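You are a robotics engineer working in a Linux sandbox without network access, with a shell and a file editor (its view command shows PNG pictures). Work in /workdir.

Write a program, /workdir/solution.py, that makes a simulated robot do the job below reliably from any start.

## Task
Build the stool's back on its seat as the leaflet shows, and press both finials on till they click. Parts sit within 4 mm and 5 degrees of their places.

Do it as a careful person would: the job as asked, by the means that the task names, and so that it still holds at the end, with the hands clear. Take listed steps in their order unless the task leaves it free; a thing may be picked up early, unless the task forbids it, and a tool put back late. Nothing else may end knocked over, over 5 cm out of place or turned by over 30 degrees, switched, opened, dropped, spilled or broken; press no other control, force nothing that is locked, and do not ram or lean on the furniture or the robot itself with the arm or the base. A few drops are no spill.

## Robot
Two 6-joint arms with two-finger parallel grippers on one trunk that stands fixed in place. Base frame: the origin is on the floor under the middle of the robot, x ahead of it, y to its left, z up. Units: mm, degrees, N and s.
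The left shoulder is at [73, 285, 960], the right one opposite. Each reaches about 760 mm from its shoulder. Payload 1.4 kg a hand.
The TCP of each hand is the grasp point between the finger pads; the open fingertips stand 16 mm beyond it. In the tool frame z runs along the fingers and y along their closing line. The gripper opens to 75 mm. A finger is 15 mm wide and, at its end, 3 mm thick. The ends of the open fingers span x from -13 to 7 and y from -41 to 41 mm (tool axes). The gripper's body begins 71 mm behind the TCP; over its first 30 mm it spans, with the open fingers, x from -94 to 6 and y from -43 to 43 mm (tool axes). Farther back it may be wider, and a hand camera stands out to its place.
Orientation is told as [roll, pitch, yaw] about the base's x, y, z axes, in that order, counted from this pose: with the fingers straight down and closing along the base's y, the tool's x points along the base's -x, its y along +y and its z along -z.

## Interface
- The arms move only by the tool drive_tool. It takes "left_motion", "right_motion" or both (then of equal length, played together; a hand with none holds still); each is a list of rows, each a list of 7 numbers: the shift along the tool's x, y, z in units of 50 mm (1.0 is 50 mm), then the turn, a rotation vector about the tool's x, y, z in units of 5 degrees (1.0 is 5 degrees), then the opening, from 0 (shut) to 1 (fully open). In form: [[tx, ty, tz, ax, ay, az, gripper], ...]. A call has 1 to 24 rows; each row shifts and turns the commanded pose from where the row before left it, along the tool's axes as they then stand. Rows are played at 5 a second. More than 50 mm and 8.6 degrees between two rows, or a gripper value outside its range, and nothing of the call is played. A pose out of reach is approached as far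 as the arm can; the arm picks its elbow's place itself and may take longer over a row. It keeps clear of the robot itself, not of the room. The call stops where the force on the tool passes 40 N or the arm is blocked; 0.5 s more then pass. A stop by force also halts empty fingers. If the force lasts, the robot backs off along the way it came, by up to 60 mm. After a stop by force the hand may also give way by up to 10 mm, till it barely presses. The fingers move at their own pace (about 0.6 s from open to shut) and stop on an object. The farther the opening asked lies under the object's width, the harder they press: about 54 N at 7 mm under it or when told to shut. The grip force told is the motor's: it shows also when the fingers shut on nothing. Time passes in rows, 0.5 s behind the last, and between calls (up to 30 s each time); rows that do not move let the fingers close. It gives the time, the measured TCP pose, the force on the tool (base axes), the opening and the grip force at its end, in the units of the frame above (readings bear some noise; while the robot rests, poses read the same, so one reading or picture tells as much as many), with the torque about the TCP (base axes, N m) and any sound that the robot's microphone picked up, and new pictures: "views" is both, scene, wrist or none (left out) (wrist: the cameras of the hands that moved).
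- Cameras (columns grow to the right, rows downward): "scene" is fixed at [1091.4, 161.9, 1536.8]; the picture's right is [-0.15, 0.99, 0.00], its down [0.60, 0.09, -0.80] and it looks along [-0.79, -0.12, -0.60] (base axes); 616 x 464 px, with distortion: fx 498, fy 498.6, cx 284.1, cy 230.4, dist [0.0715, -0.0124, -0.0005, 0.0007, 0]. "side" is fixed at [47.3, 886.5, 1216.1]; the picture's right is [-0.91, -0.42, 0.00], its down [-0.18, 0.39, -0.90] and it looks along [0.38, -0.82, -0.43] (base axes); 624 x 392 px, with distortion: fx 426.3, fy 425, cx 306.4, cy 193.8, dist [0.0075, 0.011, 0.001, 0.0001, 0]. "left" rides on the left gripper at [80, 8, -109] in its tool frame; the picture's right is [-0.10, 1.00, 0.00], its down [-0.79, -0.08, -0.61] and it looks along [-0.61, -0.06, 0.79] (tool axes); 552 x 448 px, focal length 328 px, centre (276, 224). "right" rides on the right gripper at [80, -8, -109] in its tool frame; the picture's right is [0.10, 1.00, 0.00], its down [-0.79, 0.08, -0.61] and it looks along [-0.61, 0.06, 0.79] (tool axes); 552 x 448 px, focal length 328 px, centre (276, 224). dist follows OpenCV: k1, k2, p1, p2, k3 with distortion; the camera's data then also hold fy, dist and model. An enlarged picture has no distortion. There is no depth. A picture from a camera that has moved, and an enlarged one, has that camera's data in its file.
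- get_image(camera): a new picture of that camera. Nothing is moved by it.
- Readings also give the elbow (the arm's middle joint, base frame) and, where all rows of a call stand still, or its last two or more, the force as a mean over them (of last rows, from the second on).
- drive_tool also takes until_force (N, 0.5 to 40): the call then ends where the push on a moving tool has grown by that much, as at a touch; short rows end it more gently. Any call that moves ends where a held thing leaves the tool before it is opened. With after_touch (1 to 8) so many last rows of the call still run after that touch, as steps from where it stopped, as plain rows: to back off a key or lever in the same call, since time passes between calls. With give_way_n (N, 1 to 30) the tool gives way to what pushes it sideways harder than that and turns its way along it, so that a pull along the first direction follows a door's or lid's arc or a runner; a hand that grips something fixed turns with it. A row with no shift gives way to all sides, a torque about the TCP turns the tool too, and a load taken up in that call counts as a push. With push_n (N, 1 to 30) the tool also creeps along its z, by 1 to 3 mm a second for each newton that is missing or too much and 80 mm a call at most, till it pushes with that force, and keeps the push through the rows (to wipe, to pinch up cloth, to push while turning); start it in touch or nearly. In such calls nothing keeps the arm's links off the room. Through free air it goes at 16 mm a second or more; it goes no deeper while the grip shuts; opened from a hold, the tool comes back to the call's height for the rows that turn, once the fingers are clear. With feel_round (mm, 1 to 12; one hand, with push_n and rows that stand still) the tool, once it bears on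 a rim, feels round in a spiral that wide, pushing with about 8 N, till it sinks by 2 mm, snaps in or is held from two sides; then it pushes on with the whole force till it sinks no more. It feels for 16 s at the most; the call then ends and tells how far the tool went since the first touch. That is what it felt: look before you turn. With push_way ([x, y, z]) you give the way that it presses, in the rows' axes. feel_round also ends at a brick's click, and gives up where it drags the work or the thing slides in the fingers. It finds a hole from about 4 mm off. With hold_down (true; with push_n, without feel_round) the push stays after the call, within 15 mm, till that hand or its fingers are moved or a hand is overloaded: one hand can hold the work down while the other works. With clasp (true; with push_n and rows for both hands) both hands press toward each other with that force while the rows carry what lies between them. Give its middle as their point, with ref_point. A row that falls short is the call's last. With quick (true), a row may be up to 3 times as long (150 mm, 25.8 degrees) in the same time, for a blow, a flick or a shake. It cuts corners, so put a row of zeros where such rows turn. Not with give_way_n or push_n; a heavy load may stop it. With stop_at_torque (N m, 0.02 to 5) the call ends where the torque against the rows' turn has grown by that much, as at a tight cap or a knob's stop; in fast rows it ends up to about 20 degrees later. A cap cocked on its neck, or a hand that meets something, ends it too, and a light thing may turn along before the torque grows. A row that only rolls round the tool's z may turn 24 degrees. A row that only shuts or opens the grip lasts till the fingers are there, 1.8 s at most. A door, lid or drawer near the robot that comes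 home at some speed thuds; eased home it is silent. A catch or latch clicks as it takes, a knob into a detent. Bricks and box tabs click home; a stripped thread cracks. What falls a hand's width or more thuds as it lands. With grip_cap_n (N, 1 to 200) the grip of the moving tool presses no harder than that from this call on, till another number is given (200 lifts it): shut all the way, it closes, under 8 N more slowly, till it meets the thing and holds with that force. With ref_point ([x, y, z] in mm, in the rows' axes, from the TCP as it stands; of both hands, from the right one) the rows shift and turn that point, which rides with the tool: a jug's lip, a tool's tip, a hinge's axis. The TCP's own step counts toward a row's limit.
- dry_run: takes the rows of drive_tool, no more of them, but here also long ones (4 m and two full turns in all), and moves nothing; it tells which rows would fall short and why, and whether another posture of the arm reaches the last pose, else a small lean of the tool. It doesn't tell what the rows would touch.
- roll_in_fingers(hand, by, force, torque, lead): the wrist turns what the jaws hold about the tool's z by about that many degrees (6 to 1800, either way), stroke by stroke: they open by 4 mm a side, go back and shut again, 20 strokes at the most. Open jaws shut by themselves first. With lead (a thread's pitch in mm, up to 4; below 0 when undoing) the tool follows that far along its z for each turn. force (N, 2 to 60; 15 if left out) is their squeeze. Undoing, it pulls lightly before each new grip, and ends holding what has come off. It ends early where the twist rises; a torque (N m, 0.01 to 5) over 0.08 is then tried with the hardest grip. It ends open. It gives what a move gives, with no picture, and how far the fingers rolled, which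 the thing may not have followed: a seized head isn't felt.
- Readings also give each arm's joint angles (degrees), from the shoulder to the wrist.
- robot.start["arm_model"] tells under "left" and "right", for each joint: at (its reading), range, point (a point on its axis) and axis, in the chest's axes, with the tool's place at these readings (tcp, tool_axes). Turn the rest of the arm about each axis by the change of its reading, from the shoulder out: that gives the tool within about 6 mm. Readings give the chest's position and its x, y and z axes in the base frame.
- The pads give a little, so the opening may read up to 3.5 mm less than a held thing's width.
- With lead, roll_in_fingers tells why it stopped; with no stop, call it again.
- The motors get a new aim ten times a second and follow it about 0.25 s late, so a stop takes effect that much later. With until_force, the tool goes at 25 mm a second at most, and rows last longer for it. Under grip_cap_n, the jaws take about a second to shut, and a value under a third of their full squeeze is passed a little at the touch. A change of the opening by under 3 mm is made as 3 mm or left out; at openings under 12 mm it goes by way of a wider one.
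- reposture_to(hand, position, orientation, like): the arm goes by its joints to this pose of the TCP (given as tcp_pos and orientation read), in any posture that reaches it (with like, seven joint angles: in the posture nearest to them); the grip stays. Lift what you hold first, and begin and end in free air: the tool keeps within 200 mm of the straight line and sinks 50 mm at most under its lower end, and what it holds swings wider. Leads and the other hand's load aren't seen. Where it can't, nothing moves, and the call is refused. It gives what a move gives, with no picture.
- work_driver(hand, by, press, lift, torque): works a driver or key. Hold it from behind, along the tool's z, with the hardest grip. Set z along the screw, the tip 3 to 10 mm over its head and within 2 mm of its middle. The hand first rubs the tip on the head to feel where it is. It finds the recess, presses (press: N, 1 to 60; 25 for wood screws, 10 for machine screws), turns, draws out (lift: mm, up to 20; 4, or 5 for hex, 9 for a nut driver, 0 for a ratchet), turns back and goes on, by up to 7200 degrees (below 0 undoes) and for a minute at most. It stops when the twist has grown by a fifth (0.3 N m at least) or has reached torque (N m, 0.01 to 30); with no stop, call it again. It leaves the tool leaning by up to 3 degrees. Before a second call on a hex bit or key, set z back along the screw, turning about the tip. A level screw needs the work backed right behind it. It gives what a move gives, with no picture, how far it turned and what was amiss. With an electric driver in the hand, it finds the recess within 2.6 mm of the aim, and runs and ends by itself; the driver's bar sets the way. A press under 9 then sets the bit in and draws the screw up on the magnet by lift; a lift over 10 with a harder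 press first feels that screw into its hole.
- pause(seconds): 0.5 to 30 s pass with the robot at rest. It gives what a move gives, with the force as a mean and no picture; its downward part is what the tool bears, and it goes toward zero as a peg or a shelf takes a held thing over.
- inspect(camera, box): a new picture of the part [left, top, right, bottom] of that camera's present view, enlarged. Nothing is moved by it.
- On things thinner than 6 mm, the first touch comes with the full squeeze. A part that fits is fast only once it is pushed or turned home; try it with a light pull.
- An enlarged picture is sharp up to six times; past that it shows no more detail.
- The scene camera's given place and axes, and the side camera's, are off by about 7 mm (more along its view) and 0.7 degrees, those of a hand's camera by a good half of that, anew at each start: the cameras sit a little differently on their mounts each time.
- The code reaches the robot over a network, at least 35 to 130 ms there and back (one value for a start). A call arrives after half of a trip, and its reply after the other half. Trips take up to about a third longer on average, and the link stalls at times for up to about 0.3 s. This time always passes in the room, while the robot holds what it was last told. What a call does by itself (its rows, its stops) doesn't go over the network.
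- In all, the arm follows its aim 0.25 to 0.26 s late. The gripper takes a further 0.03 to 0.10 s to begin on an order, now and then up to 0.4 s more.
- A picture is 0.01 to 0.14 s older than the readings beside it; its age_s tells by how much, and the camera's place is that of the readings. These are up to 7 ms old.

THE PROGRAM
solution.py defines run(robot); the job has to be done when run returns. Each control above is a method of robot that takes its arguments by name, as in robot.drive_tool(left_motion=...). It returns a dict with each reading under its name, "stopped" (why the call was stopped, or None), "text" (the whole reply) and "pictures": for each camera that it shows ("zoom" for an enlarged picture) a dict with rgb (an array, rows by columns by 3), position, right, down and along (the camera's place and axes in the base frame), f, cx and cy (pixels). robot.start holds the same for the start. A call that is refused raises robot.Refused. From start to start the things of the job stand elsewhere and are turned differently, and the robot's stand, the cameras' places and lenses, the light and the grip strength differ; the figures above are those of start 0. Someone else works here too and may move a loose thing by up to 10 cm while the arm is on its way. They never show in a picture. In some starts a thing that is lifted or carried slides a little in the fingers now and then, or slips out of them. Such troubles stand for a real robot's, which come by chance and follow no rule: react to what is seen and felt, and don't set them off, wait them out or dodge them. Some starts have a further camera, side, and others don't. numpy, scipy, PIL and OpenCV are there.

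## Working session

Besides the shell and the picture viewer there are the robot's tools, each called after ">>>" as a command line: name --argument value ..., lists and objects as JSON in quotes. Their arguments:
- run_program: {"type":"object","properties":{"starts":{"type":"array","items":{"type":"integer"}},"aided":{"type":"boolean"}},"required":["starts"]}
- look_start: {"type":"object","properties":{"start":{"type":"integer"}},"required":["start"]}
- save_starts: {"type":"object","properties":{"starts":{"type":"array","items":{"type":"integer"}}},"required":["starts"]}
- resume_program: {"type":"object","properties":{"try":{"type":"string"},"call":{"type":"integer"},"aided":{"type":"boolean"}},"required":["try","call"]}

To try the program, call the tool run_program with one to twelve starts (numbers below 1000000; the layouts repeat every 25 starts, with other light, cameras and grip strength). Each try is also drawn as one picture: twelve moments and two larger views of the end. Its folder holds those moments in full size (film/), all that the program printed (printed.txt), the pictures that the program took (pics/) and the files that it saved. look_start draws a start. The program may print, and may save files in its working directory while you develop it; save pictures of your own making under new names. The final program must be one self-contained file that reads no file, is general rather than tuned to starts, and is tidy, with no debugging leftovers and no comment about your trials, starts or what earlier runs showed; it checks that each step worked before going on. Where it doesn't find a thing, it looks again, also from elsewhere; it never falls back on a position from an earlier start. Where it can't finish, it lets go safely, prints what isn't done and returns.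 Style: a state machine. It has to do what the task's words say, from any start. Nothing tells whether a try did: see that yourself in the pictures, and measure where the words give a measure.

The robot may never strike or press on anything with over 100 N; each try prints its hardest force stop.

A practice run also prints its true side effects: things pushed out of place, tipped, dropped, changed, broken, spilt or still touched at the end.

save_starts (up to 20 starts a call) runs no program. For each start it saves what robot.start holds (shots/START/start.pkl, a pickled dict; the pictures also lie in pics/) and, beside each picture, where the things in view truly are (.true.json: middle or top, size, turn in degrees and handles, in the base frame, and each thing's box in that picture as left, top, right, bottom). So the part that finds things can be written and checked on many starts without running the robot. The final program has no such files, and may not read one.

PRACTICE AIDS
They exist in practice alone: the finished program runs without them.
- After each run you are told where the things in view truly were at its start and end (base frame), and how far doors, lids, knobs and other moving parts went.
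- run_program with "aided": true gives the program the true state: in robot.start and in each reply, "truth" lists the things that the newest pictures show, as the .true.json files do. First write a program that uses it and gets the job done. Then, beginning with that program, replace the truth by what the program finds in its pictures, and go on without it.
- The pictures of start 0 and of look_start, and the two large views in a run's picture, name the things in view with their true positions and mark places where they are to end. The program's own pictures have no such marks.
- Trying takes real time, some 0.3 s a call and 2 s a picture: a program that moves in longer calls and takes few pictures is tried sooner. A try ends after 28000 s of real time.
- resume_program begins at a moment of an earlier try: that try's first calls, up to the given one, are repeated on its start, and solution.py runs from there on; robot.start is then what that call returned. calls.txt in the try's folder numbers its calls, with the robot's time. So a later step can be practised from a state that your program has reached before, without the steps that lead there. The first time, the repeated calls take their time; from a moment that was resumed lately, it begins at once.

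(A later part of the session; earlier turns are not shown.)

```bash
cd /workdir && cat src/b_see.py src/d_bench.py
```

```text
# ---------------------------------------------------------------------------------------- pictures

HOLE_ANGLES = (np.arange(8) - 3.5) * 19.571
HOLES = 132.0 * heading(HOLE_ANGLES)
HOLE_RADII = np.array([9.0] + [6.3] * 6 + [9.0])
HOLE_SHADOWS = HOLES - 0.6 * UP   # the dark disc of a hole lies a little under its rim
FOCAL, PICTURE = 328.5, np.array([552, 448])
HUES = {"pale": (32, 62, 80, 88), "brown": (22, 31, 52, 64), "red": (-20, -10, 25, 32)}  # rising, full, fading


def eye_pose(eye, target, roll, above):
    """A hand camera's pose that shows the target in the part of the picture that the fingers leave free."""
    along = unit(target - eye)
    right = unit(np.cross(UP, along))
    axes = np.stack([right, np.cross(along, right), along], -1)
    return frame(eye, axes=axes) @ spun(roll) @ frame(turn=np.multiply.outer(above, [-1, 0, 0]))


def rays(camera, points):
    """Where points lie in a camera's view, as tangents."""
    local = (points - place(camera)[..., None, :]) @ camera[..., :3, :3]
    return local[..., :2] / np.maximum(local[..., 2:], 1.0)


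def hue_and_strength(rgb):
    logs = np.log(rgb + 4)
    a, b = logs[..., 0] - logs[..., 1], logs[..., 1] - logs[..., 2]
    return np.degrees(np.arctan2(b, a)), np.hypot(a, b)


class View:
    """A picture of a hand camera, with the readings at which it was taken."""

    def __init__(self, arm, picture, space, ignore=()):
        self.arm, self.play, self.space, self.ignore = arm, arm.play, space, ignore
        self.screens = [each.screen() for each in space.arms]
        self.joints = arm.joints_at(picture_pose(picture) @ inverse(arm.mount))
        if np.isnan(self.joints).any():
            self.joints = arm.joints
        self.rgb = np.asarray(picture["rgb"])
        self.focal, self.centre = picture["f"], np.array([picture["cx"], picture["cy"]]) - 0.5
        self.jitter, self.correction = np.zeros(len(ERROR_SPREAD)), np.eye(4)
        self.layers = {}

    @property
    def camera(self):
        tool = self.arm.pose_at(self.joints, self.play, self.arm.error + self.jitter)
        return self.correction @ tool @ self.arm.lens()

    def pixels(self, points):
        return rays(self.camera, points) * self.focal + self.centre

    def frames(self, points):
        pixels = self.pixels(points)
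        return ((pixels > 2) & (pixels < np.subtract(self.rgb.shape[1::-1], 3))).all(-1)

    def shows(self, points):
        return self.frames(points) & self.space.in_sight(place(self.camera), points, self.screens, self.ignore)

    def sample(self, image, pixels):
        count = pixels.size // 2
        grid = np.zeros((count // 512 + 1, 512, 2), np.float32)
        grid.reshape(-1, 2)[:count] = pixels.reshape(-1, 2)
        values = cv2.remap(image, grid, None, cv2.INTER_LINEAR, borderMode=cv2.BORDER_CONSTANT)
        return values.reshape((-1,) + image.shape[2:])[:count].reshape(pixels.shape[:-1] + image.shape[2:])

    def layer(self, tint):
        """The picture's colours, and as a fourth channel how well they fit wood or paint of this tint."""
        if tint not in self.layers:
            rgb = cv2.GaussianBlur(self.rgb.astype(np.float32), (0, 0), 0.7) / self.arm.white.astype(np.float32)
            hues, strength = hue_and_strength(rgb)
            hues = np.where(self.rgb[..., 0] > 248, np.minimum(hues, 72), hues)
            likeness = np.interp(hues, HUES[tint], [0, 1, 1, 0]) * np.interp(strength, [0.17, 0.28], [0, 1])
            likeness *= np.interp(rgb[..., 0] - rgb[..., 2], [8, 18], [0, 1])
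            self.layers[tint] = np.dstack([rgb, likeness]).astype(np.float32)
        return self.layers[tint]

    def plan(self, image, low, high, height, step):
        """A level plane as the picture shows it, and the points of that plane."""
        x, y = np.meshgrid(np.arange(low[0], high[0], step), np.arange(low[1], high[1], step), indexing="ij")
        points = np.stack([x, y, np.full(x.shape, height)], -1)
        return self.sample(image, self.pixels(points)), points

    def dark_discs(self, low, high, step=0.5):
        """Points of the seat's plane at which a round hole shows."""
        red = self.rgb[..., 0].astype(np.float32)
        red = cv2.GaussianBlur(red, (0, 0), 0.5 * max(1, self.focal / FOCAL))
        plan, points = self.plan(red + 1, low, high, HOLE_SHADOWS[0, 2], step)
        found = []
        for radius in np.unique(HOLE_RADII):
            half = int((radius + 3.5) / step)
            distance = np.hypot(*np.mgrid[-half:half + 1, -half:half + 1]) * step
            disc = np.clip((distance - radius) / 1.5 + 0.5, 0, 1).astype(np.float32)
            match = cv2.matchTemplate(plan, disc, cv2.TM_CCOEFF_NORMED)
            for i, j in np.argwhere((match > 0.8) & (match == cv2.dilate(match, np.ones((9, 9)))))[:200]:
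                patch, peak = plan[i:i + 2 * half + 1, j:j + 2 * half + 1], match[i - 1:i + 2, j - 1:j + 2]
                rim = patch[disc == 1]
                if peak.size < 9 or patch.min() < 0.5 or patch[disc == 0].mean() > 0.62 * rim.mean() or rim.mean() < 25:
                    continue
                slope = np.array([peak[2, 1] - peak[0, 1], peak[1, 2] - peak[1, 0], 0]) / 2
                bend = 2 * peak[1, 1] - np.array([peak[2, 1] + peak[0, 1], peak[1, 2] + peak[1, 0], 0]) + 1e-6
                found.append((peak[1, 1], points[i + half, j + half] + step * slope / bend))
        discs = []
        for _, point in sorted(found, key=lambda pair: -pair[0]):
            discs += [point] if all(norm(point - other) > 10 for other in discs) else []
        return np.array(discs).reshape(-1, 3)


# ------------------------------------------------------------------------------------- calibration

class Sighting:
    """The holes that one view showed; it outlives the picture."""

    def __init__(self, view):
        self.joints, self.play = view.joints, view.play
        self.holes, self.seen = np.arange(8), np.zeros((8, 2))
        self.noise = 0.25 / view.focal + 0.12 / norm(HOLES - place(view.camera))

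    def linear(self, arm):
        """The holes' predicted rays, their slopes by the arm's errors, and their own scatter."""
        errors = arm.error + np.vstack([np.zeros(len(arm.error)), 0.01 * np.eye(len(arm.error))])
        cameras = arm.pose_at(self.joints, self.play, errors) @ arm.lens(errors)
        predicted = rays(cameras, HOLE_SHADOWS[self.holes]).reshape(len(errors), -1)
        slopes = (predicted[1:] - predicted[0]).T / 0.01
        scatter = slopes * VIEW_SPREAD ** 2 @ slopes.T + np.diag(np.repeat(self.noise[self.holes], 2) ** 2)
        return predicted[0], slopes, scatter


def match_holes(predicted, covariance, seen):
    """Pairs holes with seen discs so that as many as possible agree with one another."""
    best = 0, {}
    for seed in [(hole, disc) for hole in range(len(predicted) // 2) for disc in range(len(seen))]:
        mean, spread, pairs, worth = predicted, covariance, {}, 0
        while len(pairs) < len(predicted) // 2:
            blocks = np.array([spread[k:k + 2, k:k + 2] for k in range(0, len(mean), 2)]) + 1e-12 * np.eye(2)
            misses = seen - mean.reshape(-1, 1, 2)
            costs = np.einsum("hdi,hij,hdj->hd", misses, np.linalg.inv(blocks), misses)
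            costs[list(pairs)], costs[:, list(pairs.values())] = np.inf, np.inf
            doubt = costs + np.linalg.slogdet(blocks)[1][:, None]
            hole, disc = np.unravel_index(np.where(costs < 16, doubt, np.inf).argmin(), costs.shape) if pairs else seed
            if not costs[hole, disc] < 16:
                break
            gain = spread[:, 2 * hole:2 * hole + 2] @ np.linalg.inv(blocks[hole])
            mean, spread = mean + gain @ misses[hole, disc], spread - gain @ spread[2 * hole:2 * hole + 2]
            pairs[hole], worth = disc, worth + 17 - costs[hole, disc]
        best = max(best, (worth, pairs), key=lambda pair: pair[0])
    return best[1]


def calibrate(arm, rounds=2):
    """Fits the arm's errors to all of its sightings."""
    for _ in range(rounds):
        knowledge, pull = np.diag(arm.spread ** -2.0), (arm.expected - arm.error) / arm.spread ** 2
        for sighting in arm.sightings:
            predicted, slopes, scatter = sighting.linear(arm)
            weighted = np.linalg.solve(scatter, slopes).T
            knowledge, pull = knowledge + weighted @ slopes, pull + weighted @ (sighting.seen.ravel() - predicted)
        arm.doubt = np.linalg.inv(knowledge)
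        arm.error = arm.error + arm.doubt @ pull


def register(view, holes=range(8), least=2):
    """Ties a view to the open holes that it shows, and returns their numbers."""
    arm, sighting = view.arm, Sighting(view)
    reach = 25 if len(arm.sightings) > 2 else 90
    seen = rays(view.camera, view.dark_discs(HOLES.min(0) - reach, HOLES.max(0) + reach))
    sighting.holes = np.array(holes, int)
    if min(len(seen), len(sighting.holes)) < least:
        return []
    predicted, slopes, scatter = sighting.linear(arm)
    rough = 3 if arm.sightings else 30
    pairs = match_holes(predicted, 2 * slopes @ arm.doubt @ slopes.T + rough * scatter, seen)
    if len(pairs) < least:
        return []
    sighting.holes, sighting.seen = sighting.holes[list(pairs)], seen[list(pairs.values())]
    arm.sightings.append(sighting)
    calibrate(arm, 1 if len(arm.sightings) > 5 else 3)
    predicted, slopes, scatter = sighting.linear(arm)
    view.jitter = VIEW_SPREAD ** 2 * (slopes.T @ np.linalg.solve(scatter, sighting.seen.ravel() - predicted))
    return list(sighting.holes)


def find_arc(view):
    """The shift and turn of the arc of holes in a view whose frame is still a guess, or None."""
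    discs = view.dark_discs((-260, -380), (420, 380), step=1.0)
    best = 0, None
    for yaw in range(-40, 41, 4):
        pattern = apply(spun(yaw), HOLES)
        for shift in (discs[:, None] - pattern).reshape(-1, 3):
            misses = norm((pattern + shift)[:, None] - discs).min(1)
            best = max(best, (np.exp(-(misses / 20) ** 2).sum() - abs(yaw) / 60, frame(shift) @ spun(yaw)),
                       key=lambda pair: pair[0])
    return best[1] if best[0] > 5.5 else None


def find_fingertips(views):
    """The camera's shift on the tool, from views of the open fingertips in front of the seat; or None."""
    arm = views[0].arm
    warmth = np.max([view.rgb / arm.white @ [1, 0, -1] for view in views], 0).astype(np.float32)
    warmth = cv2.GaussianBlur(warmth, (0, 0), 0.6)
    tips = FINGERTIP + np.outer([-1, 1], [0, arm.width / 2 + 1.5, 0])
    sights = []
    for left, top in (rays(arm.mount, tips) * FOCAL + views[0].centre - [28, 32]).astype(int):
        patch = cv2.resize(warmth[top:top + 64, left:left + 56], None, fx=4, fy=4, interpolation=cv2.INTER_CUBIC)
        dark = patch < (np.median(patch[:40]) + np.percentile(patch[150:], 12)) / 2
        count, labels = cv2.connectedComponents(dark.astype(np.uint8))
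        finger = dark & (labels == np.bincount(labels[-1][dark[-1]], minlength=count).argmax())
        row = finger.any(1).argmax()
        if not 0 < row < 215 or not 11 < finger[row + 40].sum() / 4 < 21:
            return None
        pixel = [left + (np.nonzero(finger[row + 4:row + 16])[1].mean() + 0.5) / 4 - 0.5, top + row / 4 - 0.5]
        sights.append(arm.mount[:3, :3] @ np.r_[(pixel - views[0].centre) / FOCAL, 1])
    sights = np.array(sights)
    depths, misfit = np.linalg.lstsq(np.c_[-sights[0], sights[1]], tips[1] - tips[0], rcond=None)[:2]
    return (tips - sights * depths[:, None]).mean(0) - place(arm.mount) if misfit[0] < 6 else None


def table_white(views):
    """The colour of the grey table top beside the seat, scaled to a mean of one."""
    ring = np.concatenate([radius * heading(np.arange(-100, 101, 3)) + TABLE * UP for radius in (195, 215, 235)])
    colours = np.vstack([view.sample(view.rgb, view.pixels(ring[None]))[0] for view in views]).astype(float)
    colours = colours[(colours.min(1) > 50) & (colours.max(1) < 250) & (hue_and_strength(colours)[1] < 0.38)]
    return np.median(colours / colours.mean(1, keepdims=True), 0) if len(colours) > 20 else np.ones(3)


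# ------------------------------------------------------------------------------------------- bench

ARC_MIDDLE = np.array([95.0, 0, 0])
PARKED = np.array([-12.0, -12, 100, 62, 90, 0])
FIXTURES = {
    "table": box([-600, -1200, TABLE - 100], [900, 1200, TABLE]),
    "seat": box([-146, -161, TABLE], [30, 161, 0], 25),
    "seat's round": box([-161, -161, TABLE], [161, 161, 0], 161),
    "leaflet": box([212, 110, TABLE], [500, 560, 240]),
}


class Bench:
    """The two arms, their cameras and what is known to stand round them."""

    def __init__(self, robot):
        self.robot = robot
        self.arms = self.left, self.right = Arm(robot, "left"), Arm(robot, "right")
        self.space = Space(self.arms)
        self.space.boxes["unseen"] = box([-600, -1200, TABLE - 100], [900, 1200, 165])

    def other(self, arm):
        return self.right if arm is self.left else self.left

    def nearest_first(self, point):
        return sorted(self.arms, key=lambda arm: norm(arm.foot - point))

    def picture(self, arm, around=None, ignore=()):
        """A new view; with around, enlarged to show those points."""
        if around is None:
            picture = self.robot.get_image(camera=arm.name)["pictures"][arm.name]
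        else:
            pixels = rays(arm.pose @ arm.lens(), around) * FOCAL + PICTURE / 2
            size = PICTURE * np.clip(((np.ptp(pixels, axis=0) + 50) / PICTURE).max(), 0.25, 1)
            low = np.clip((pixels.min(0) + pixels.max(0) - size) / 2, 0, PICTURE - size)
            picture = self.robot.inspect(camera=arm.name, box=[int(edge) for edge in (*low, *low + size)])["pictures"]["zoom"]
        return View(arm, picture, self.space, ignore)

    def park(self, arm):
        if abs(arm.joints - PARKED).max() > 5:
            arm.sweep(self.space.route(arm, PARKED))

    def travel(self, arm, pose):
        """Takes the hand to a pose; the other arm makes way first where it has to."""
        goal, other = arm.solve(pose), self.other(arm)
        if room(goal) < 1:
            raise Trouble(f"the {arm.name} arm cannot reach the place")
        balls = arm.balls(np.linspace(arm.joints, goal, 12)[4:])
        if (ball_distance(balls[..., :3], [other.balls(other.joints)], 100.0) - balls[..., 3]).min() < 45:
            self.park(other)
        try:
            waypoints = self.space.route(arm, goal)
        except Trouble:
            self.park(other)
            waypoints = self.space.route(arm, goal)
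        arm.sweep(waypoints)

    def go_look(self, arm, target, azimuth, elevation, distance, roll=0.0, above=16.0, see=None, ignore=()):
        """Brings the camera near the wanted place, where it is free and sees the points see; False if it cannot."""
        changes = CHANCE.normal(size=(400, 5)) * np.linspace(0, 1.8, 400)[:, None]
        wanted = np.array([azimuth, elevation, distance, roll, above])
        azimuth, elevation, distance, roll, above = (wanted + changes * [14, 7, 0.12 * distance, 12, 2.0]).T
        elevation = np.radians(np.minimum(elevation, 86))[:, None]
        eyes = target + distance[:, None] * (np.cos(elevation) * heading(azimuth) + np.sin(elevation) * UP)
        joints = arm.solve(eye_pose(eyes, target, roll, above) @ inverse(arm.lens()))
        good = np.flatnonzero(room(joints) > 7)
        good = good[self.space.clearance(arm, joints[good]) > 25][:150]
        costs = (changes[good] ** 2).sum(1)
        if see is not None and len(good):
            costs -= 60 * self.space.in_sight(eyes[good], see, [self.other(arm).screen()], ignore).mean(1)
        for goal in joints[good[np.argsort(costs)][:3]]:
            try:
                waypoints = self.space.route(arm, goal)
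            except Trouble:
                continue
            arm.sweep(waypoints)
            return True
        return False

    def look_down(self, target, turn=0.0, elevation=60, distance=330, **options):
        """A view of a point by the nearer arm that can take one, from that arm's side turned by turn; or None."""
        for arm in self.nearest_first(target):
            other = self.other(arm)
            if norm((place(other.pose) - target)[:2]) < 260:
                self.park(other)
            arm.opening = FULL_OPENING
            if self.go_look(arm, target, bearing(arm.foot - target) + arm.side * turn, elevation, distance, **options):
                return self.picture(arm, ignore=options.get("ignore", ()))
        return None

    def find_seat(self):
        """Finds the arc of holes and makes it the frame of all places."""
        arm = self.left
        for target in [(70, 0, 0), (70, 140, 0), (70, -140, 0), (200, 0, 0), (-30, 0, 0)]:
            if not self.go_look(arm, np.array(target, float), 170, 53, 420):
                continue
            view = self.picture(arm)
            arc = find_arc(view)
            if arc is None:
                continue
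            for each in self.arms:
                each.expected[SHIFT] = at(inverse(arc), SHOULDERS[each.name] - FIRST_LOOK)
                each.expected[0] = -each.side * turn_of(arc)[2]
                each.spread[0], each.spread[SHIFT] = 5, 35
                each.error, each.doubt = each.expected.copy(), np.diag(each.spread ** 2)
            if register(view, least=6):
                self.space.boxes = dict(FIXTURES)
                self.space.boxes["unseen left"] = box([-200, 230, TABLE], [900, 1200, 120])
                self.space.boxes["unseen right"] = box([-200, -1200, TABLE], [900, -215, 175])
                return view
            for each in self.arms:
                each.error[SHIFT], each.error[0] = SHOULDERS[each.name] - FIRST_LOOK, 0
        raise Trouble("the seat's holes were not found")

    def learn_arm(self, arm):
        """Looks at the holes from several sides, to learn the arm's errors and the camera's place and tint."""
        home, views = bearing(arm.foot - ARC_MIDDLE), []
        for azimuth, elevation, distance, roll in [
                (0, 55, 380, 0), (-28, 45, 330, 25), (25, 40, 330, -25), (0, 55, 290, 35), (-8, 22, 260, 0),
                (-35, 30, 270, -20), (15, 50, 300, 0), (-15, 35, 300, 10), (0, 45, 350, -15)]:
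            if len(views) < 5 and self.go_look(arm, ARC_MIDDLE, home + arm.side * azimuth, elevation, distance, roll):
                view = self.picture(arm)
                views += [view] if register(view, least=5) else []
        if len(views) < 4:
            raise Trouble(f"the {arm.name} arm's errors could not be learnt")
        arm.white, close_views = table_white(views), []
        for azimuth in (0, 20, -20, 35):
            if self.go_look(arm, np.zeros(3), home + azimuth, 48, 250, above=6):
                close_views.append(self.picture(arm))
                shift = find_fingertips(close_views)
                if shift is not None:
                    arm.expected[LENS_SHIFT], arm.spread[LENS_SHIFT] = shift, [0.7, 0.4, 0.9]
                    calibrate(arm, 3)
                    register(close_views[-1])
                    arm.learnt = True
                    return views + close_views
        raise Trouble(f"the {arm.name} fingertips were not found")

    def survey(self, views):
        """Maps the rack and the seat's stops and adds to the views; returns the pegs in the rack as part and pose."""
        for x, y, elevation in [(20, 350, 58), (-110, -340, 74), (40, -340, 60), (220, -300, 54)]:
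            views += filter(None, [self.look_down(np.array([x, y, TABLE]), 0, elevation, 450, above=19)])
        blocks = find_red_blocks(views, *WORK_AREA)
        if not blocks or (blocks[0][1] - blocks[0][0]).min() < 90:
            raise Trouble("the rack was not found")
        middle, rack_views = np.r_[np.mean(blocks[0], 0), 40], []
        for turn in (-15, 35, -52):
            rack_views += filter(None, [self.look_down(middle, turn, 50, 400, above=17)])
        if len(rack_views) < 2:
            raise Trouble("the rack could not be looked at")
        views += rack_views
        for number, (low, high) in enumerate(find_red_blocks(views, *WORK_AREA)):
            self.space.boxes[f"block {number}"] = box([*low, TABLE], [*high, -12 if number else RACK_TOP])
        low, high, _ = self.space.boxes["block 0"]
        pegs = find_pegs(rack_views, low - 10, high + 10)
        feet = np.array([place(pose)[:2] for _, pose in pegs])
        if len(pegs) > 5:  # they tell the rack's place better than its outline does
            self.space.boxes["block 0"] = box([*feet.min(0) - RACK_RIM, TABLE], [*feet.max(0) + RACK_RIM, RACK_TOP])
        return pegs
```

```bash
cd /workdir && cat src/c_parts.py src/dbg.py
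```

```text
# ------------------------------------------------------------------------------------------- parts

class Part:
    """A kind of part. Its shape is points on its edges, each with the normals of the two faces that meet there."""

    def __init__(self, name, tint, edges, balls):
        self.name, self.tint, self.edges, self.balls = name, tint, np.array(edges, float), np.array(balls, float)
        self.middle = self.balls[:, :3].mean(0)
        self.turned, self.width = False, 0.0
        self.light_grip = 200                 # the grip in which it is lowered into place
        self.lying = np.eye(4)                # its pose when it lies on a top with its middle over the origin
        self.probes = np.zeros((0, 7))        # centre, radius and direction of slices, for a quick search
        self.grasps = np.zeros((0, 4, 4))     # tool poses in the part's frame
        self.grasp_costs, self.last_grasp_costs = np.zeros(0), np.zeros(0)

    def outline(self, eye):
        """The edge points on the outline as seen from eye (in the part's frame), and their outward normals."""
        points, *faces = np.moveaxis(self.edges, 1, 0)
        first, second = ((normals * (eye - points)).sum(1) for normals in faces)
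        normals = faces[0] * abs(second)[:, None] + faces[1] * abs(first)[:, None]
        points, normals = points[first * second < 0], unit(normals[first * second < 0])
        if self is FINIAL:  # its collar may be in line with its ball
            free = norm(np.cross(self.middle - points, unit(eye - points))) > 13.8
            points, normals = points[free], normals[free]
        return points, normals

    def lay(self, pitch, height):
        turned = frame(turn=[0, pitch, 0])
        self.lying = frame(-at(turned, self.middle) * [1, 1, 0] + height * UP) @ turned

    def allow(self, grasps, costs, last_costs):
        """Keeps the grasps in which the part is clear of the palm and the camera."""
        body = moved_balls(grasps, hand_balls(self.width)[2 * len(FINGER_SHAPE):])
        clear = (ball_distance(body[..., :3], [self.balls]) - body[..., 3]).min(-1) > 0
        self.grasps, self.grasp_costs, self.last_grasp_costs = grasps[clear], costs[clear], last_costs[clear]

    def twins(self, pose, rolls=(0,)):
        """The poses that look the same as this one and are worth trying for a grasp."""
        if not self.turned:
            return pose[None]
        if lean(pose) < 35:
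            return pose @ spun(np.arange(0, 360, 7.5))
        return pose @ spun(bearing(pose[2, :3]) + np.add.outer([0, 180], rolls).ravel())


def combinations(*choices):
    return [grid.ravel() for grid in np.meshgrid(*choices)]


def turned_part(name, profile, spacing):
    """A part turned on a lathe, from its heights and radii; the origin is the middle of its lower end."""
    profile = np.array(profile, float)
    corners = np.vstack([[0, 0], profile, [profile[-1, 0], 0]])
    faces = unit(np.diff(corners, axis=0)) * [1, -1]

    def normal(face, angle):
        return face[0] * heading(angle) + face[1] * UP

    edges = []
    for start, end, face in zip(corners[:-1], corners[1:], faces):
        count = round(norm(end - start) / spacing) * (face[0] > 0.3)
        for height, radius in start + np.outer((np.arange(count) + 0.5) / max(count, 1), end - start):
            edges += [(radius * heading(a) + height * UP, normal(face, a - 5), normal(face, a + 5))
                      for a in np.arange(0, 360, 10)]
    for (height, radius), below, above in zip(profile, faces[:-1], faces[1:]):
        if below[0] * above[1] > below[1] * above[0]:
            edges += [(radius * heading(a) + height * UP, normal(below, a), normal(above, a))
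                      for a in np.linspace(0, 360, int(2 * np.pi * radius / 1.5), endpoint=False)]
    widest = profile[:, 1].max()
    heights = np.linspace(profile[0, 1], profile[-1, 0] - profile[-1, 1], int(profile[-1, 0] / widest) + 1)
    balls = [[0, 0, height, np.interp(height + np.array([-4, 0, 4]), *profile.T).max()] for height in heights]
    part = Part(name, "pale", edges, balls)
    part.turned = True
    return part


def make_peg(name, profile, width, belly):
    part = turned_part(name, profile, 4.5)
    part.width, part.light_grip = width, 4
    part.lay(90, width / 2)
    part.probes = np.array([np.r_[ball, way * UP] for ball in part.balls[::2] for way in (1, -1)])
    heights, depths, tilts = combinations([belly, belly + 30], [0, 9], np.arange(-86, 87, 4))
    costs = (heights > belly) * 3.0 + depths / 4
    part.allow(hand_pose(np.outer(heights, UP), 0, tilts) @ frame(np.outer(-depths, UP)), costs,
               np.where((tilts > 45) & (tilts < 80), ((tilts - 56) / 7) ** 2, np.inf))
    return part


def make_finial():
    ball = [(22 - 15 * np.cos(angle), 15 * np.sin(angle)) for angle in np.radians(np.arange(40, 175, 12))]
    part = turned_part("finial", [(0, 11), (4, 11), (8, 8.5)] + ball, 3.0)
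    part.width, part.middle, part.balls = 30.0, 22 * UP, np.array([[0, 0, 22, 15], [0, 0, 7, 10.0]])
    part.lay(79, 10.8)
    part.probes = np.array([np.r_[part.balls[0], way] for way in np.vstack([heading(np.arange(0, 360, 45)), UP, -UP])])
    across, last = np.arange(-45, 126, 5), np.arange(0, 41, 5)
    styles = np.array([(-25, 4), (-10, 4), (5, 4), (20, 4), (35, 4), (45, 4), (43, 9), (46, 9), (49, 9), (44, 12), (46, 12)])
    yaws, numbers = combinations(np.arange(0, 360, 12), range(len(styles)))
    tilts, depths = styles[numbers].T
    askew = inverse(part.lying) @ hand_pose(15 * UP, yaws, tilts) @ frame(np.outer(-depths, UP))
    part.allow(np.vstack([hand_pose(part.middle, 0, np.r_[last, across]) @ frame(-4 * UP), askew]),
               np.r_[0 * last, 0 * across, depths / 2 + 8 * np.sin(np.radians(yaws)) ** 2],
               np.r_[((last - 10) / 12) ** 2, np.full(len(across) + len(yaws), np.inf)])
    return part


def make_rail(inner=117.0, outer=147.0, span=75.0, height=32.0):
    """The origin is the middle of its arc, level with its underside."""
    edges, levels = [], np.arange(2, height, 4)
    for radius, out in ((inner, -1), (outer, 1)):
        for a in np.linspace(-span, span, 51):
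            edges += [(radius * heading(a) + z * UP, out * heading(a), up * UP) for z, up in ((0, -1), (height, 1))]
            edges += [(radius * heading(a) + z * UP, out * heading(a - 1.5), out * heading(a + 1.5))
                      for z in levels if out > 0]
    for a in (-span, span):
        end = heading(a + np.sign(a) * 90)
        edges += [(radius * heading(a) + z * UP, end, up * UP)
                  for radius in np.arange(inner + 2, outer, 3) for z, up in ((0, -1), (height, 1))]
        edges += [(radius * heading(a) + z * UP, end, out * heading(a))
                  for radius, out in ((inner, -1), (outer, 1)) for z in np.arange(1.5, height, 3)]
    angles = np.linspace(6 - span, span - 6, 19)
    part = Part("rail", "brown", edges, np.c_[132 * heading(angles) + height / 2 * UP, np.full(19, 18.0)])
    part.width, part.middle = outer - inner, np.array([88.6, 0, height / 2])
    part.lay(0, 0)
    ends = [np.r_[ball[:3], 16, way * unit(ball[:3] * [1, 1, 0])] for ball in part.balls[[0, -1]] for way in (1, -1)]
    sides = [np.r_[ball[:3], 20, heading(a + way)] for ball, a in zip(part.balls, angles) for way in (90, -90)]
    part.probes = np.array(2 * ends + sides + 2 * ends)
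    angles, ways, tilts = combinations(np.arange(-50, 51, 5), [90, -90], np.arange(-20, 46, 5))
    part.allow(hand_pose(132 * heading(angles) + 20 * UP, angles + ways, tilts), (angles / 25) ** 2, (tilts / 40) ** 2)
    return part


def joined(pieces):
    """Parts in their places, as one shape."""
    edges = [part.edges @ pose[:3, :3].T + np.outer([1, 0, 0], place(pose)) for part, pose in pieces]
    return Part("group", pieces[0][0].tint, np.vstack(edges), np.vstack([moved_balls(pose, part.balls) for part, pose in pieces]))


SPINDLE = make_peg("spindle", [(0, 6), (24, 6), (52, 8.5), (68, 8.5), (144, 5), (158, 5), (164, 2.75)], 17, 64)
POST = make_peg("post", [(0, 8), (20, 8), (20, 12), (36, 12), (42.5, 9.5), (59, 12), (88, 12), (134, 9.5), (142, 13),
                         (150, 13), (150, 8), (180, 8), (183, 6.5), (183, 5), (191, 5), (194, 3.5)], 24, 72)
FINIAL, RAIL = make_finial(), make_rail()
PIN = turned_part("pin", [(0, 8), (3, 6.5), (3, 5), (11, 5), (14, 3.5)], 1.0)  # what the rail leaves free of a post
WORK_AREA = np.array([[-230.0, -610], [350, 600]])
RACK_TOP, RACK_FLOOR, RACK_RIM = -3.0, -23.0, 25.0
PLAIN, SURE, CERTAIN = 0.35, 0.55, 0.8  # shares of its outline at which a part counts as seen


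def edge_scores(view, part, poses, points, normals, reach):
    """How well the picture shows an edge of this part at each point, for each pose; and where it is too dark."""
    local = (inverse(view.camera) @ poses).astype(np.float32)
    spots = apply(local, points.astype(np.float32))
    turned = normals.astype(np.float32) @ local[:, :3, :3].transpose(0, 2, 1)
    tangents = spots[..., :2] / np.maximum(spots[..., 2:], 1)
    pixels, outward = tangents * view.focal + view.centre, unit(turned[..., :2] - tangents * turned[..., 2:])
    deep, inner, outer, far = (view.sample(view.layer(part.tint), pixels + way * outward)
                               for way in (-reach - 1.5, -reach, reach, reach + 1.5))
    step = np.log((inner[..., :3] + 12) / (outer[..., :3] + 12))
    mean = step.mean(-1, keepdims=True)
    contrast = np.sqrt(0.3 * mean[..., 0] ** 2 + 1.5 * ((step - mean) ** 2).sum(-1))
    fading = np.clip((deep[..., 3] - far[..., 3]) / 0.3, -1, 1)
    scores = np.minimum(deep[..., 3] / 0.3, 1) * (0.7 * contrast / (contrast + 0.15) + 0.3 * fading)
    dark = (deep[..., 0] < 45) & (deep[..., 3] < 0.15)
    return np.where(dark, 0.25, scores), dark


def fit(part, views, pose, spread, about=None, rounds=20):
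    """The pose near this one whose outline the views show best, and the share of the outline that they show.

    spread is the doubt in shift and turn along the axes of the frame about.
    """
    about = frame(at(pose, part.middle)) if about is None else about
    spread = np.array(spread, float)

    def posed(changes):
        return about @ frame(changes[:, :3] * spread[:3], changes[:, 3:] * spread[3:]) @ inverse(about) @ pose

    def outlines(best):
        for view in views:
            points, normals = part.outline(place(inverse(best) @ view.camera))
            shown = view.shows(apply(best, points))
            if shown.sum() > 5:
                yield view, points[shown], normals[shown]

    def ranked(changes, shown, reach):
        poses, worth = posed(changes), -0.25 * (changes ** 2).sum(1)
        for view, points, normals in shown:
            worth += edge_scores(view, part, poses, points, normals, reach)[0].sum(1)
        return changes[np.argsort(-worth)]

    trials = np.vstack([np.zeros(6), 1.2 * CHANCE.normal(size=(60 * rounds, 6))]) * (spread > 0)
    lines = (np.eye(6)[spread > 0, None] * np.linspace(-1, 1, 17)[:, None] ** 3).reshape(-1, 6) * 2
    for number, reach in enumerate(np.geomspace(3.5, 1.0, rounds)):
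        if number % 4 == 0:
            shown = list(outlines(posed(trials[:1])[0]))
        elite = ranked(trials, shown, reach)[:max(12, 40 - 2 * number)]
        a, b, c = elite[CHANCE.integers(len(elite), size=(3, 110))]
        noise = CHANCE.normal(size=a.shape) * (CHANCE.random(a.shape) < 0.35) * 0.6 * 0.85 ** number * (spread > 0)
        trials = np.vstack([elite, a + CHANCE.uniform(0, 0.9, (len(a), 1)) * (b - c) + noise]
                           + [elite[0] + lines] * (number % 3 == 1))
    best = posed(trials[:4].mean(0)[None])
    results = [edge_scores(view, part, best, points, normals, 1.5) for view, points, normals in outlines(best[0])]
    good = sum((scores > 0.38).sum() for scores, _ in results)
    return best[0], good / (sum((1 - 0.7 * dark).sum() for _, dark in results) + 5)


def peaks(image, least, apart):
    """The local maxima of an image that reach least, highest first."""
    tops = np.argwhere((image >= least) & (image == cv2.dilate(image, np.ones((apart, apart)))))
    return [tuple(top) for top in tops[np.argsort(-image[tuple(tops.T)])]]


def find_pegs(views, low, high):
    """The spindles and posts that stand in the rack between two corners, as part and pose."""
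    columns = []
    for height in np.arange(12, 130, 13):
        plans = [view.plan(view.layer("pale"), low, high, height, 2.0) for view in views]
        pale = [np.where(plan[..., 0] < 40, 0.5, np.minimum(plan[..., 3] / 0.6, 1)) for plan, _ in plans]
        columns.append(np.prod(np.array(pale) + 0.05, 0) ** (1.5 / len(views)))
    standing, points = cv2.GaussianBlur(np.mean(columns, 0).astype(np.float32), (0, 0), 1.5), plans[0][1]
    feet = [frame(np.r_[points[spot][:2], RACK_FLOOR]) for spot in peaks(standing, 0.5, 19)[:14]]
    pegs = []
    for part, count, least in ((POST, 2, SURE), (SPINDLE, 6, PLAIN)):
        fits = [fit(part, views, foot, [3, 3, 1, 0.8, 0.8, 0], rounds=10) for foot in feet]
        best = [k for k in np.argsort([-quality for _, quality in fits])[:count] if fits[k][1] > least]
        pegs += [(part, frame(np.r_[at(fits[k][0], part.middle)[:2], RACK_FLOOR])) for k in best]
        feet = [foot for k, foot in enumerate(feet) if k not in best]
    return pegs


def find_red_blocks(views, low, high, step=3.0):
    """The corners of the red things on the table (the rack and the seat's stops), the largest first."""
    votes = []
    for view in views:
        (red, points), (pale, _) = (view.plan(view.layer(tint), low, high, -9.0, step) for tint in ("red", "pale"))
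        votes.append(np.where((red[..., 3] < 0.5) & ((red[..., 0] < 75) | (pale[..., 3] > 0.5)), 0, 2 * red[..., 3] - 1))
    red = cv2.GaussianBlur(np.sum(votes, 0).astype(np.float32), (0, 0), 1.0) > 0.4
    _, _, stats, _ = cv2.connectedComponentsWithStats(cv2.morphologyEx(red.astype(np.uint8), cv2.MORPH_OPEN, np.ones((3, 3))))
    return [(points[top, left, :2], points[top + rows - 1, left + columns - 1, :2])
            for left, top, columns, rows, area in sorted(stats[1:], key=lambda row: -row[4]) if area * step ** 2 > 300]


def share_shown(part, view, pose):
    if not view.frames(at(pose, part.middle)[None])[0]:
        return 0.0
    return view.shows(apply(pose, part.outline(place(inverse(pose) @ view.camera))[0][::3])).mean()


def likely_poses(part, view, low, high):
    """Poses in which the part might lie on a top between two corners, and how well their slices match the view."""
    step = 8.0 if part is RAIL else 4.0
    x, y = combinations(np.arange(low[0], high[0], step), np.arange(low[1], high[1], step))
    spots = np.c_[x, y, 0 * x]
    spots[:, 2] = view.space.ground(spots)
    turns = spun(np.arange(0, 360, 360 if part is FINIAL else 8)) @ part.lying
    eye, (red, _, _, likeness) = place(view.camera), cv2.split(view.layer(part.tint))
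    if part.turned:
        likeness *= np.clip(4 * (red / (cv2.blur(red, (61, 61)) + 1) - 0.7), 0, 1)
    for ball in [ball for name, balls in view.space.things.items() if name not in view.ignore for ball in balls]:
        if view.frames(ball[None, :3])[0]:
            radius = (ball[3] + 5) * view.focal / norm(ball[:3] - eye) + 2
            cv2.circle(likeness, view.pixels(ball[None, :3])[0].astype(int).tolist(), int(radius), 0, -1)
    core = apply(turns, part.probes[[len(part.probes) // 2], :3])[:, 0]
    likely = np.nonzero(view.sample(likeness, view.pixels(spots + core[:, None])) > 0.3)
    poses, scores = frame(spots[likely[1]]) @ turns[likely[0]], []
    for some in np.array_split(poses, len(poses) // 20000 + 1):
        centres = apply(some, part.probes[:, :3])
        across = unit(np.cross(part.probes[:, 4:] @ some[:, :3, :3].transpose(0, 2, 1), centres - eye))
        inner, outer = (view.sample(likeness, view.pixels(centres + across * reach[:, None]))
                        for reach in (0.5 * part.probes[:, 3], part.probes[:, 3] + 5))
        scores.append(np.minimum(inner - outer, 0.5).mean(1))
    scores = np.concatenate(scores)
    poses, scores = poses[scores > 0.05], scores[scores > 0.05]
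    free = view.space.gap(moved_balls(poses, part.balls), view.ignore) > -8
    return poses[free], scores[free]


def find_lying(part, views, low, high):
    """Poses in which the views agree that this part lies on a top, with their quality, the best first."""
    tables = [likely_poses(part, view, low, high) for view in views]
    middles = [at(poses, part.middle) for poses, _ in tables]
    guesses = []
    for (poses, scores), own in zip(tables, middles):
        left = scores.copy()
        for _ in range(5):
            if left.max(initial=0) < 0.15:
                break
            pose, middle = poses[left.argmax()], own[left.argmax()]
            left[norm(own - middle) < 25] = 0
            opinions = [(others[norm(theirs - middle) < 14].max(initial=0), norm(place(view.camera) - middle), view)
                        for view, (_, others), theirs in zip(views, tables, middles) if share_shown(part, view, pose) > 0.7]
            if opinions:
                support = sum(score for score, _, _ in opinions) / (len(opinions) + 0.3)
                guesses.append((support, pose, max(opinions, key=lambda opinion: opinion[0] - opinion[1] / 2000)[2]))
    found = []
    for support, pose, view in sorted(guesses, key=lambda guess: -guess[0]):
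        if support > 0.12 and len(found) < 4 and all(norm(at(pose, part.middle) - at(other, part.middle)) > 25 for other, _ in found):
            found.append(settle(part, [view], pose, rounds=10))
    return sorted((pair for pair in found if pair[1] > SURE), key=lambda pair: -pair[1])


def settle(part, views, pose, rounds=20):
    """Fits a part that rests near this pose. It has no quality off the bench, mostly hidden or inside another thing."""
    pose, quality = fit_resting(part, views, pose, rounds)
    middle, balls, view = at(pose, part.middle)[:2], moved_balls(pose, part.balls), views[0]
    others = [thing for name, thing in view.space.things.items() if name not in view.ignore]
    return pose, quality * ((WORK_AREA[0] < middle).all() and (middle < WORK_AREA[1]).all()
                            and max(share_shown(part, view, pose) for view in views) > 0.5
                            and (ball_distance(balls[:, :3], others) - balls[:, 3]).min() > -7)


def fit_resting(part, views, pose, rounds):
    """A finial may have rolled, fallen or stood up, and a peg may lie either way."""
    middle = at(pose, part.middle)
    about = frame(middle) @ spun(bearing(pose[:3, 2]))
    if part is RAIL:
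        return fit(part, views, pose, [6, 6, 1, 0.3, 0.3, 7], frame(place(pose)), rounds + 4)
    if part is FINIAL:
        ground = middle * [1, 1, 0] + (middle[2] - (22 if lean(pose) < 35 else 15)) * UP
        trials = [(frame(ground), [5, 5, 1.5, 0, 0, 0])]
        trials += [(frame(ground) @ spun(yaw) @ part.lying, [5, 5, 1.5, 0, 0, 25]) for yaw in range(0, 360, 60)]
        pose, spread = max(((fit(part, views, guess, spread, rounds=8), spread) for guess, spread in trials),
                           key=lambda trial: trial[0][1])
        return fit(part, views, pose[0], np.array(spread) / 2, rounds=rounds)
    if lean(pose) < 35:
        return fit(part, views, pose, [3, 3, 2, 1, 1, 0], rounds=rounds)
    leaning = len(views) > 1
    return max((fit(part, views, about @ spun(yaw) @ inverse(about) @ pose, [8, 4, 2 + 6 * leaning, 0, 1.5 + 5 * leaning, 5],
                    about, rounds) for yaw in (0, 180)), key=lambda trial: trial[1])


# ===== development only
import pickle, traceback, time, io, base64, zlib, sys
np.set_printoptions(precision=1, suppress=True, linewidth=200)
_print=print; TRACE=[]; NOTES=[]
def print(*a,file=None,**k):
    if JOB[0] is not None and not JOB[0].bench.robot.real: return _print(*a,**k)
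    t=' '.join(str(x) for x in a); TRACE.append(t)
    if not t.startswith(' ') and t.split()[0] not in 'FIND_SEAT LEARN SURVEY LOOK TAKE FIT_IN CHECK SET_DOWN PRESS FINISH RECOVER left right'.split() or 'thud' in t: NOTES.append(t[:110])
class Logged:
    def __init__(s, robot):
        s.r = robot; s.start = robot.start; s.Refused = robot.Refused; s.log = []; s.clock = 0
        s.log.append(dict(name='start', kw={}, reply=s.strip(robot.start)))
    def strip(s, r):
        e = {k: v for k, v in r.items() if k != 'pictures'}
        e['pictures'] = {c: {k: v for k, v in p.items() if k != 'rgb'} for c, p in r.get('pictures', {}).items()}
        return e
    def __getattr__(s, name):
        if name.startswith('__'): raise AttributeError(name)
        def call(**kw):
            try: r = getattr(s.r, name)(**kw)
            except s.Refused as e:
                s.log.append(dict(name=name, kw=kw, refused=str(e))); print('REFUSED', name, e); raise
            s.log.append(dict(name=name, kw=kw, reply=s.strip(r)))
            if r.get('stopped'): print('STOPPED', s.n, r['stopped'])
            for k in r:
                if 'out of reach' in k: print('SHORT', s.n, k[:5], r[k])
            for k in r:
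                if 'sound' in k or 'hear' in k: print('  SOUND', s.n, k, r[k])
            if 'clock' in r: s.clock = r['clock']
            return r
        return call
    @property
    def n(s): return len(s.log) - 1 + OFFSET
    @property
    def real(s): return type(s.r).__name__ != 'Replay'
    def save(s):
        if s.real: pickle.dump(s.log, open('log.pkl', 'wb')); open('trace.txt','w').write('\n'.join(TRACE)+'\n')
OFFSET = 0; RESUME = None; KEEP = False; FITS = []; STOP_AT = None; JOB = [None]
def show(a):
    print(a.name,len(a.sightings),'zero',a.error[ZERO],'foot',a.foot,'lens',a.error[9:15],'sag',a.error[SAG],'white',a.white*100, *['%d:%.1f'%(len(s.holes),np.sqrt(((s.seen.ravel()-s.linear(a)[0])**2).mean())*FOCAL) for s in a.sightings[:12]])
def ori(p): return 'lean %.1f@%d yaw %.1f'%(lean(p),bearing(p[:3,2]),bearing(p[:3,0]))
_fit=fit
def fit(part,views,pose,spread,about=None,rounds=20):
    r=_fit(part,views,pose,spread,about,rounds)
    if rounds>=20:
        print('   fit',part.name,'#%d'%views[0].arm.robot.n,''.join(v.arm.name[0] for v in views),place(r[0]),'moved',at(r[0],part.middle)-at(pose,part.middle),ori(r[0]),'q %.2f'%r[1])
    if KEEP and (rounds>=20 or KEEP>1): FITS.append((part,views,pose,r,views[0].arm.robot.n,[v.camera for v in views],[v.shows(apply(r[0],part.outline(place(inverse(r[0])@v.camera))[0])) for v in views]))
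    return r
_approach=Arm.approach
def approach(s,pose,back,tolerance,points=((0,0,0),),tries=3):
    n=s.robot.n; _approach(s,pose,back,tolerance,points,tries); P=np.array(points,float)
    print('   approach',s.name,s.robot.n-n,'miss',*(apply(s.pose_at(s.joints),P)-apply(pose,P)),'bias',s.bias)
Arm.approach=approach
_lean_on=Arm.lean_on
def lean_on(s,rest,force):
    _lean_on(s,rest,force); print('   lean',force,'tcp',place(s.pose_at(s.joints))-place(s.pose_at(rest)),'turn',turn_of(s.pose_at(s.joints)@inverse(s.pose_at(rest))),'F',s.force,'w',s.width)
Arm.lean_on=lean_on
_sink=Arm.sink
def sink(s,pose,force,**o):
    _sink(s,pose,force,**o); print('   sink: tcp off',place(s.pose_at(s.joints))-place(pose),'turn',turn_of(s.pose_at(s.joints)@inverse(pose)),'F',s.force,'w',s.width)
Arm.sink=sink
_let_go=Job.let_go
def let_go(s):
    a=s.move.arm; print('   release: off',at(s.held_pose,s.piece.part.middle)-at(s.target,s.piece.part.middle),ori(s.held_pose),'F',a.force,'w',a.width); _let_go(s)
Job.let_go=let_go
Arm.force=property(lambda s:np.array(s.reply.get(s.name+'_mean force',s.reply[s.name+'_force'])))
Arm.ahead=np.zeros((0,6)); Arm.heard=''; Arm.learnt=True; Move.failures=0
def named(): return {**{p.name:p for p in (SPINDLE,POST,RAIL,FINIAL)},**{'g '+g.name:g for g in GOALS}}
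def dump(job):
    ids={id(v):k for k,v in named().items()}; ids[id(job.bench.robot)]='robot'
    anchor=job.anchor; job.anchor=anchor.__name__
    class P(pickle.Pickler):
        def persistent_id(s,o):
            if isinstance(o,type) and globals().get(o.__name__) is o and o.__module__==Job.__module__: return 'class '+o.__name__
            return ids.get(id(o))
    f=io.BytesIO(); keep=[(a,a.reply) for a in job.bench.arms]
    for a,_ in keep: a.reply={k:v for k,v in a.reply.items() if k!='pictures'}
    P(f,2).dump((job,CHANCE.bit_generator.state))
    for a,r in keep: a.reply=r
    job.anchor=anchor
    return base64.b85encode(zlib.compress(f.getvalue()))
def load(text,robot):
    class U(pickle.Unpickler):
        def persistent_load(s,k): return robot if k=='robot' else globals()[k[6:]] if k.startswith('class ') else named()[k]
    job,CHANCE.bit_generator.state=U(io.BytesIO(zlib.decompress(base64.b85decode(text)))).load()
    job.anchor=getattr(job,job.__dict__.get('anchor','choose')); job.__dict__.setdefault('searches',Counter())
    for a in job.bench.arms: a.reply=robot.start
    for k,v in Job(robot).__dict__.items() if 'left' in robot.start.get('pictures',{}) and 'right' in robot.start['pictures'] else getattr(Job,'DEFAULTS',{}).items(): job.__dict__.setdefault(k,v)
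    return job
def true_things(robot):
    for e in robot.log[::-1]:
        if 'truth' in e.get('reply',{}): return e['reply']['truth']
    return []
def traced(name):
    f=getattr(Job,name)
    def state(s):
        rb=s.bench.robot; m=s.move; extra=''
        if name=='take':
            G=inverse(m.piece.pose)@m.hand
            extra='%s %s at %s cost %.0f tilt %d head %d -> %s'%(m.arm.name,m.piece.name,at(m.piece.pose,m.piece.part.middle),m.cost,(180-lean(m.hand))*(1 if m.hand[2,0]<0 else -1),bearing(m.hand[:3,1])-90,m.goal.name if m.stop is None else (at(m.stop,m.piece.part.middle),round(lean(m.stop))))
        if name!='choose': print('%s #%d t=%.0f'%(name.upper(),rb.n,rb.clock),extra)
        if rb.real and name not in('find_seat','learn','survey'):
            STATES[rb.n,name]=dump(s); pickle.dump(STATES,open('states.pkl','wb')); rb.save()
        if STOP_AT and STOP_AT(s,name): return None
        r=f(s)
        if name=='learn': [show(a) for a in s.bench.arms]
        if name=='survey':
            print('  boxes',[(k,*b[0][:2].round().tolist(),*b[1][:2].round().tolist()) for k,b in s.space.boxes.items() if 'block' in k])
            print('  ',*['%s %s'%(p.part.name[:3],at(p.pose,p.part.middle)[:2])+(' %d'%bearing(p.pose[:3,2 if p.part.turned else 0]) if p.part in(RAIL,FINIAL) else '') for p in s.loose],'early',[p.name for p in s.early])
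        return r
    state.__name__=name; setattr(Job,name,state)
STATES={}
for _n in 'find_seat learn survey choose look search take set_down fit_in press check recover give_up finish'.split():
    if hasattr(Job,_n): traced(_n)
def run(robot):
    robot=Logged(robot)
    try:
        job=JOB[0]=load(RESUME[1],robot) if RESUME else Job(robot)
        job.run(getattr(job,RESUME[0] if RESUME else 'find_seat'))
        print('END #%d t=%.0f placed %d'%(robot.n,robot.clock,len(job.placed)))
    except Exception: traceback.print_exc(file=sys.stdout)
    finally: robot.save(); _print(' | '.join(NOTES)[-900:])
```

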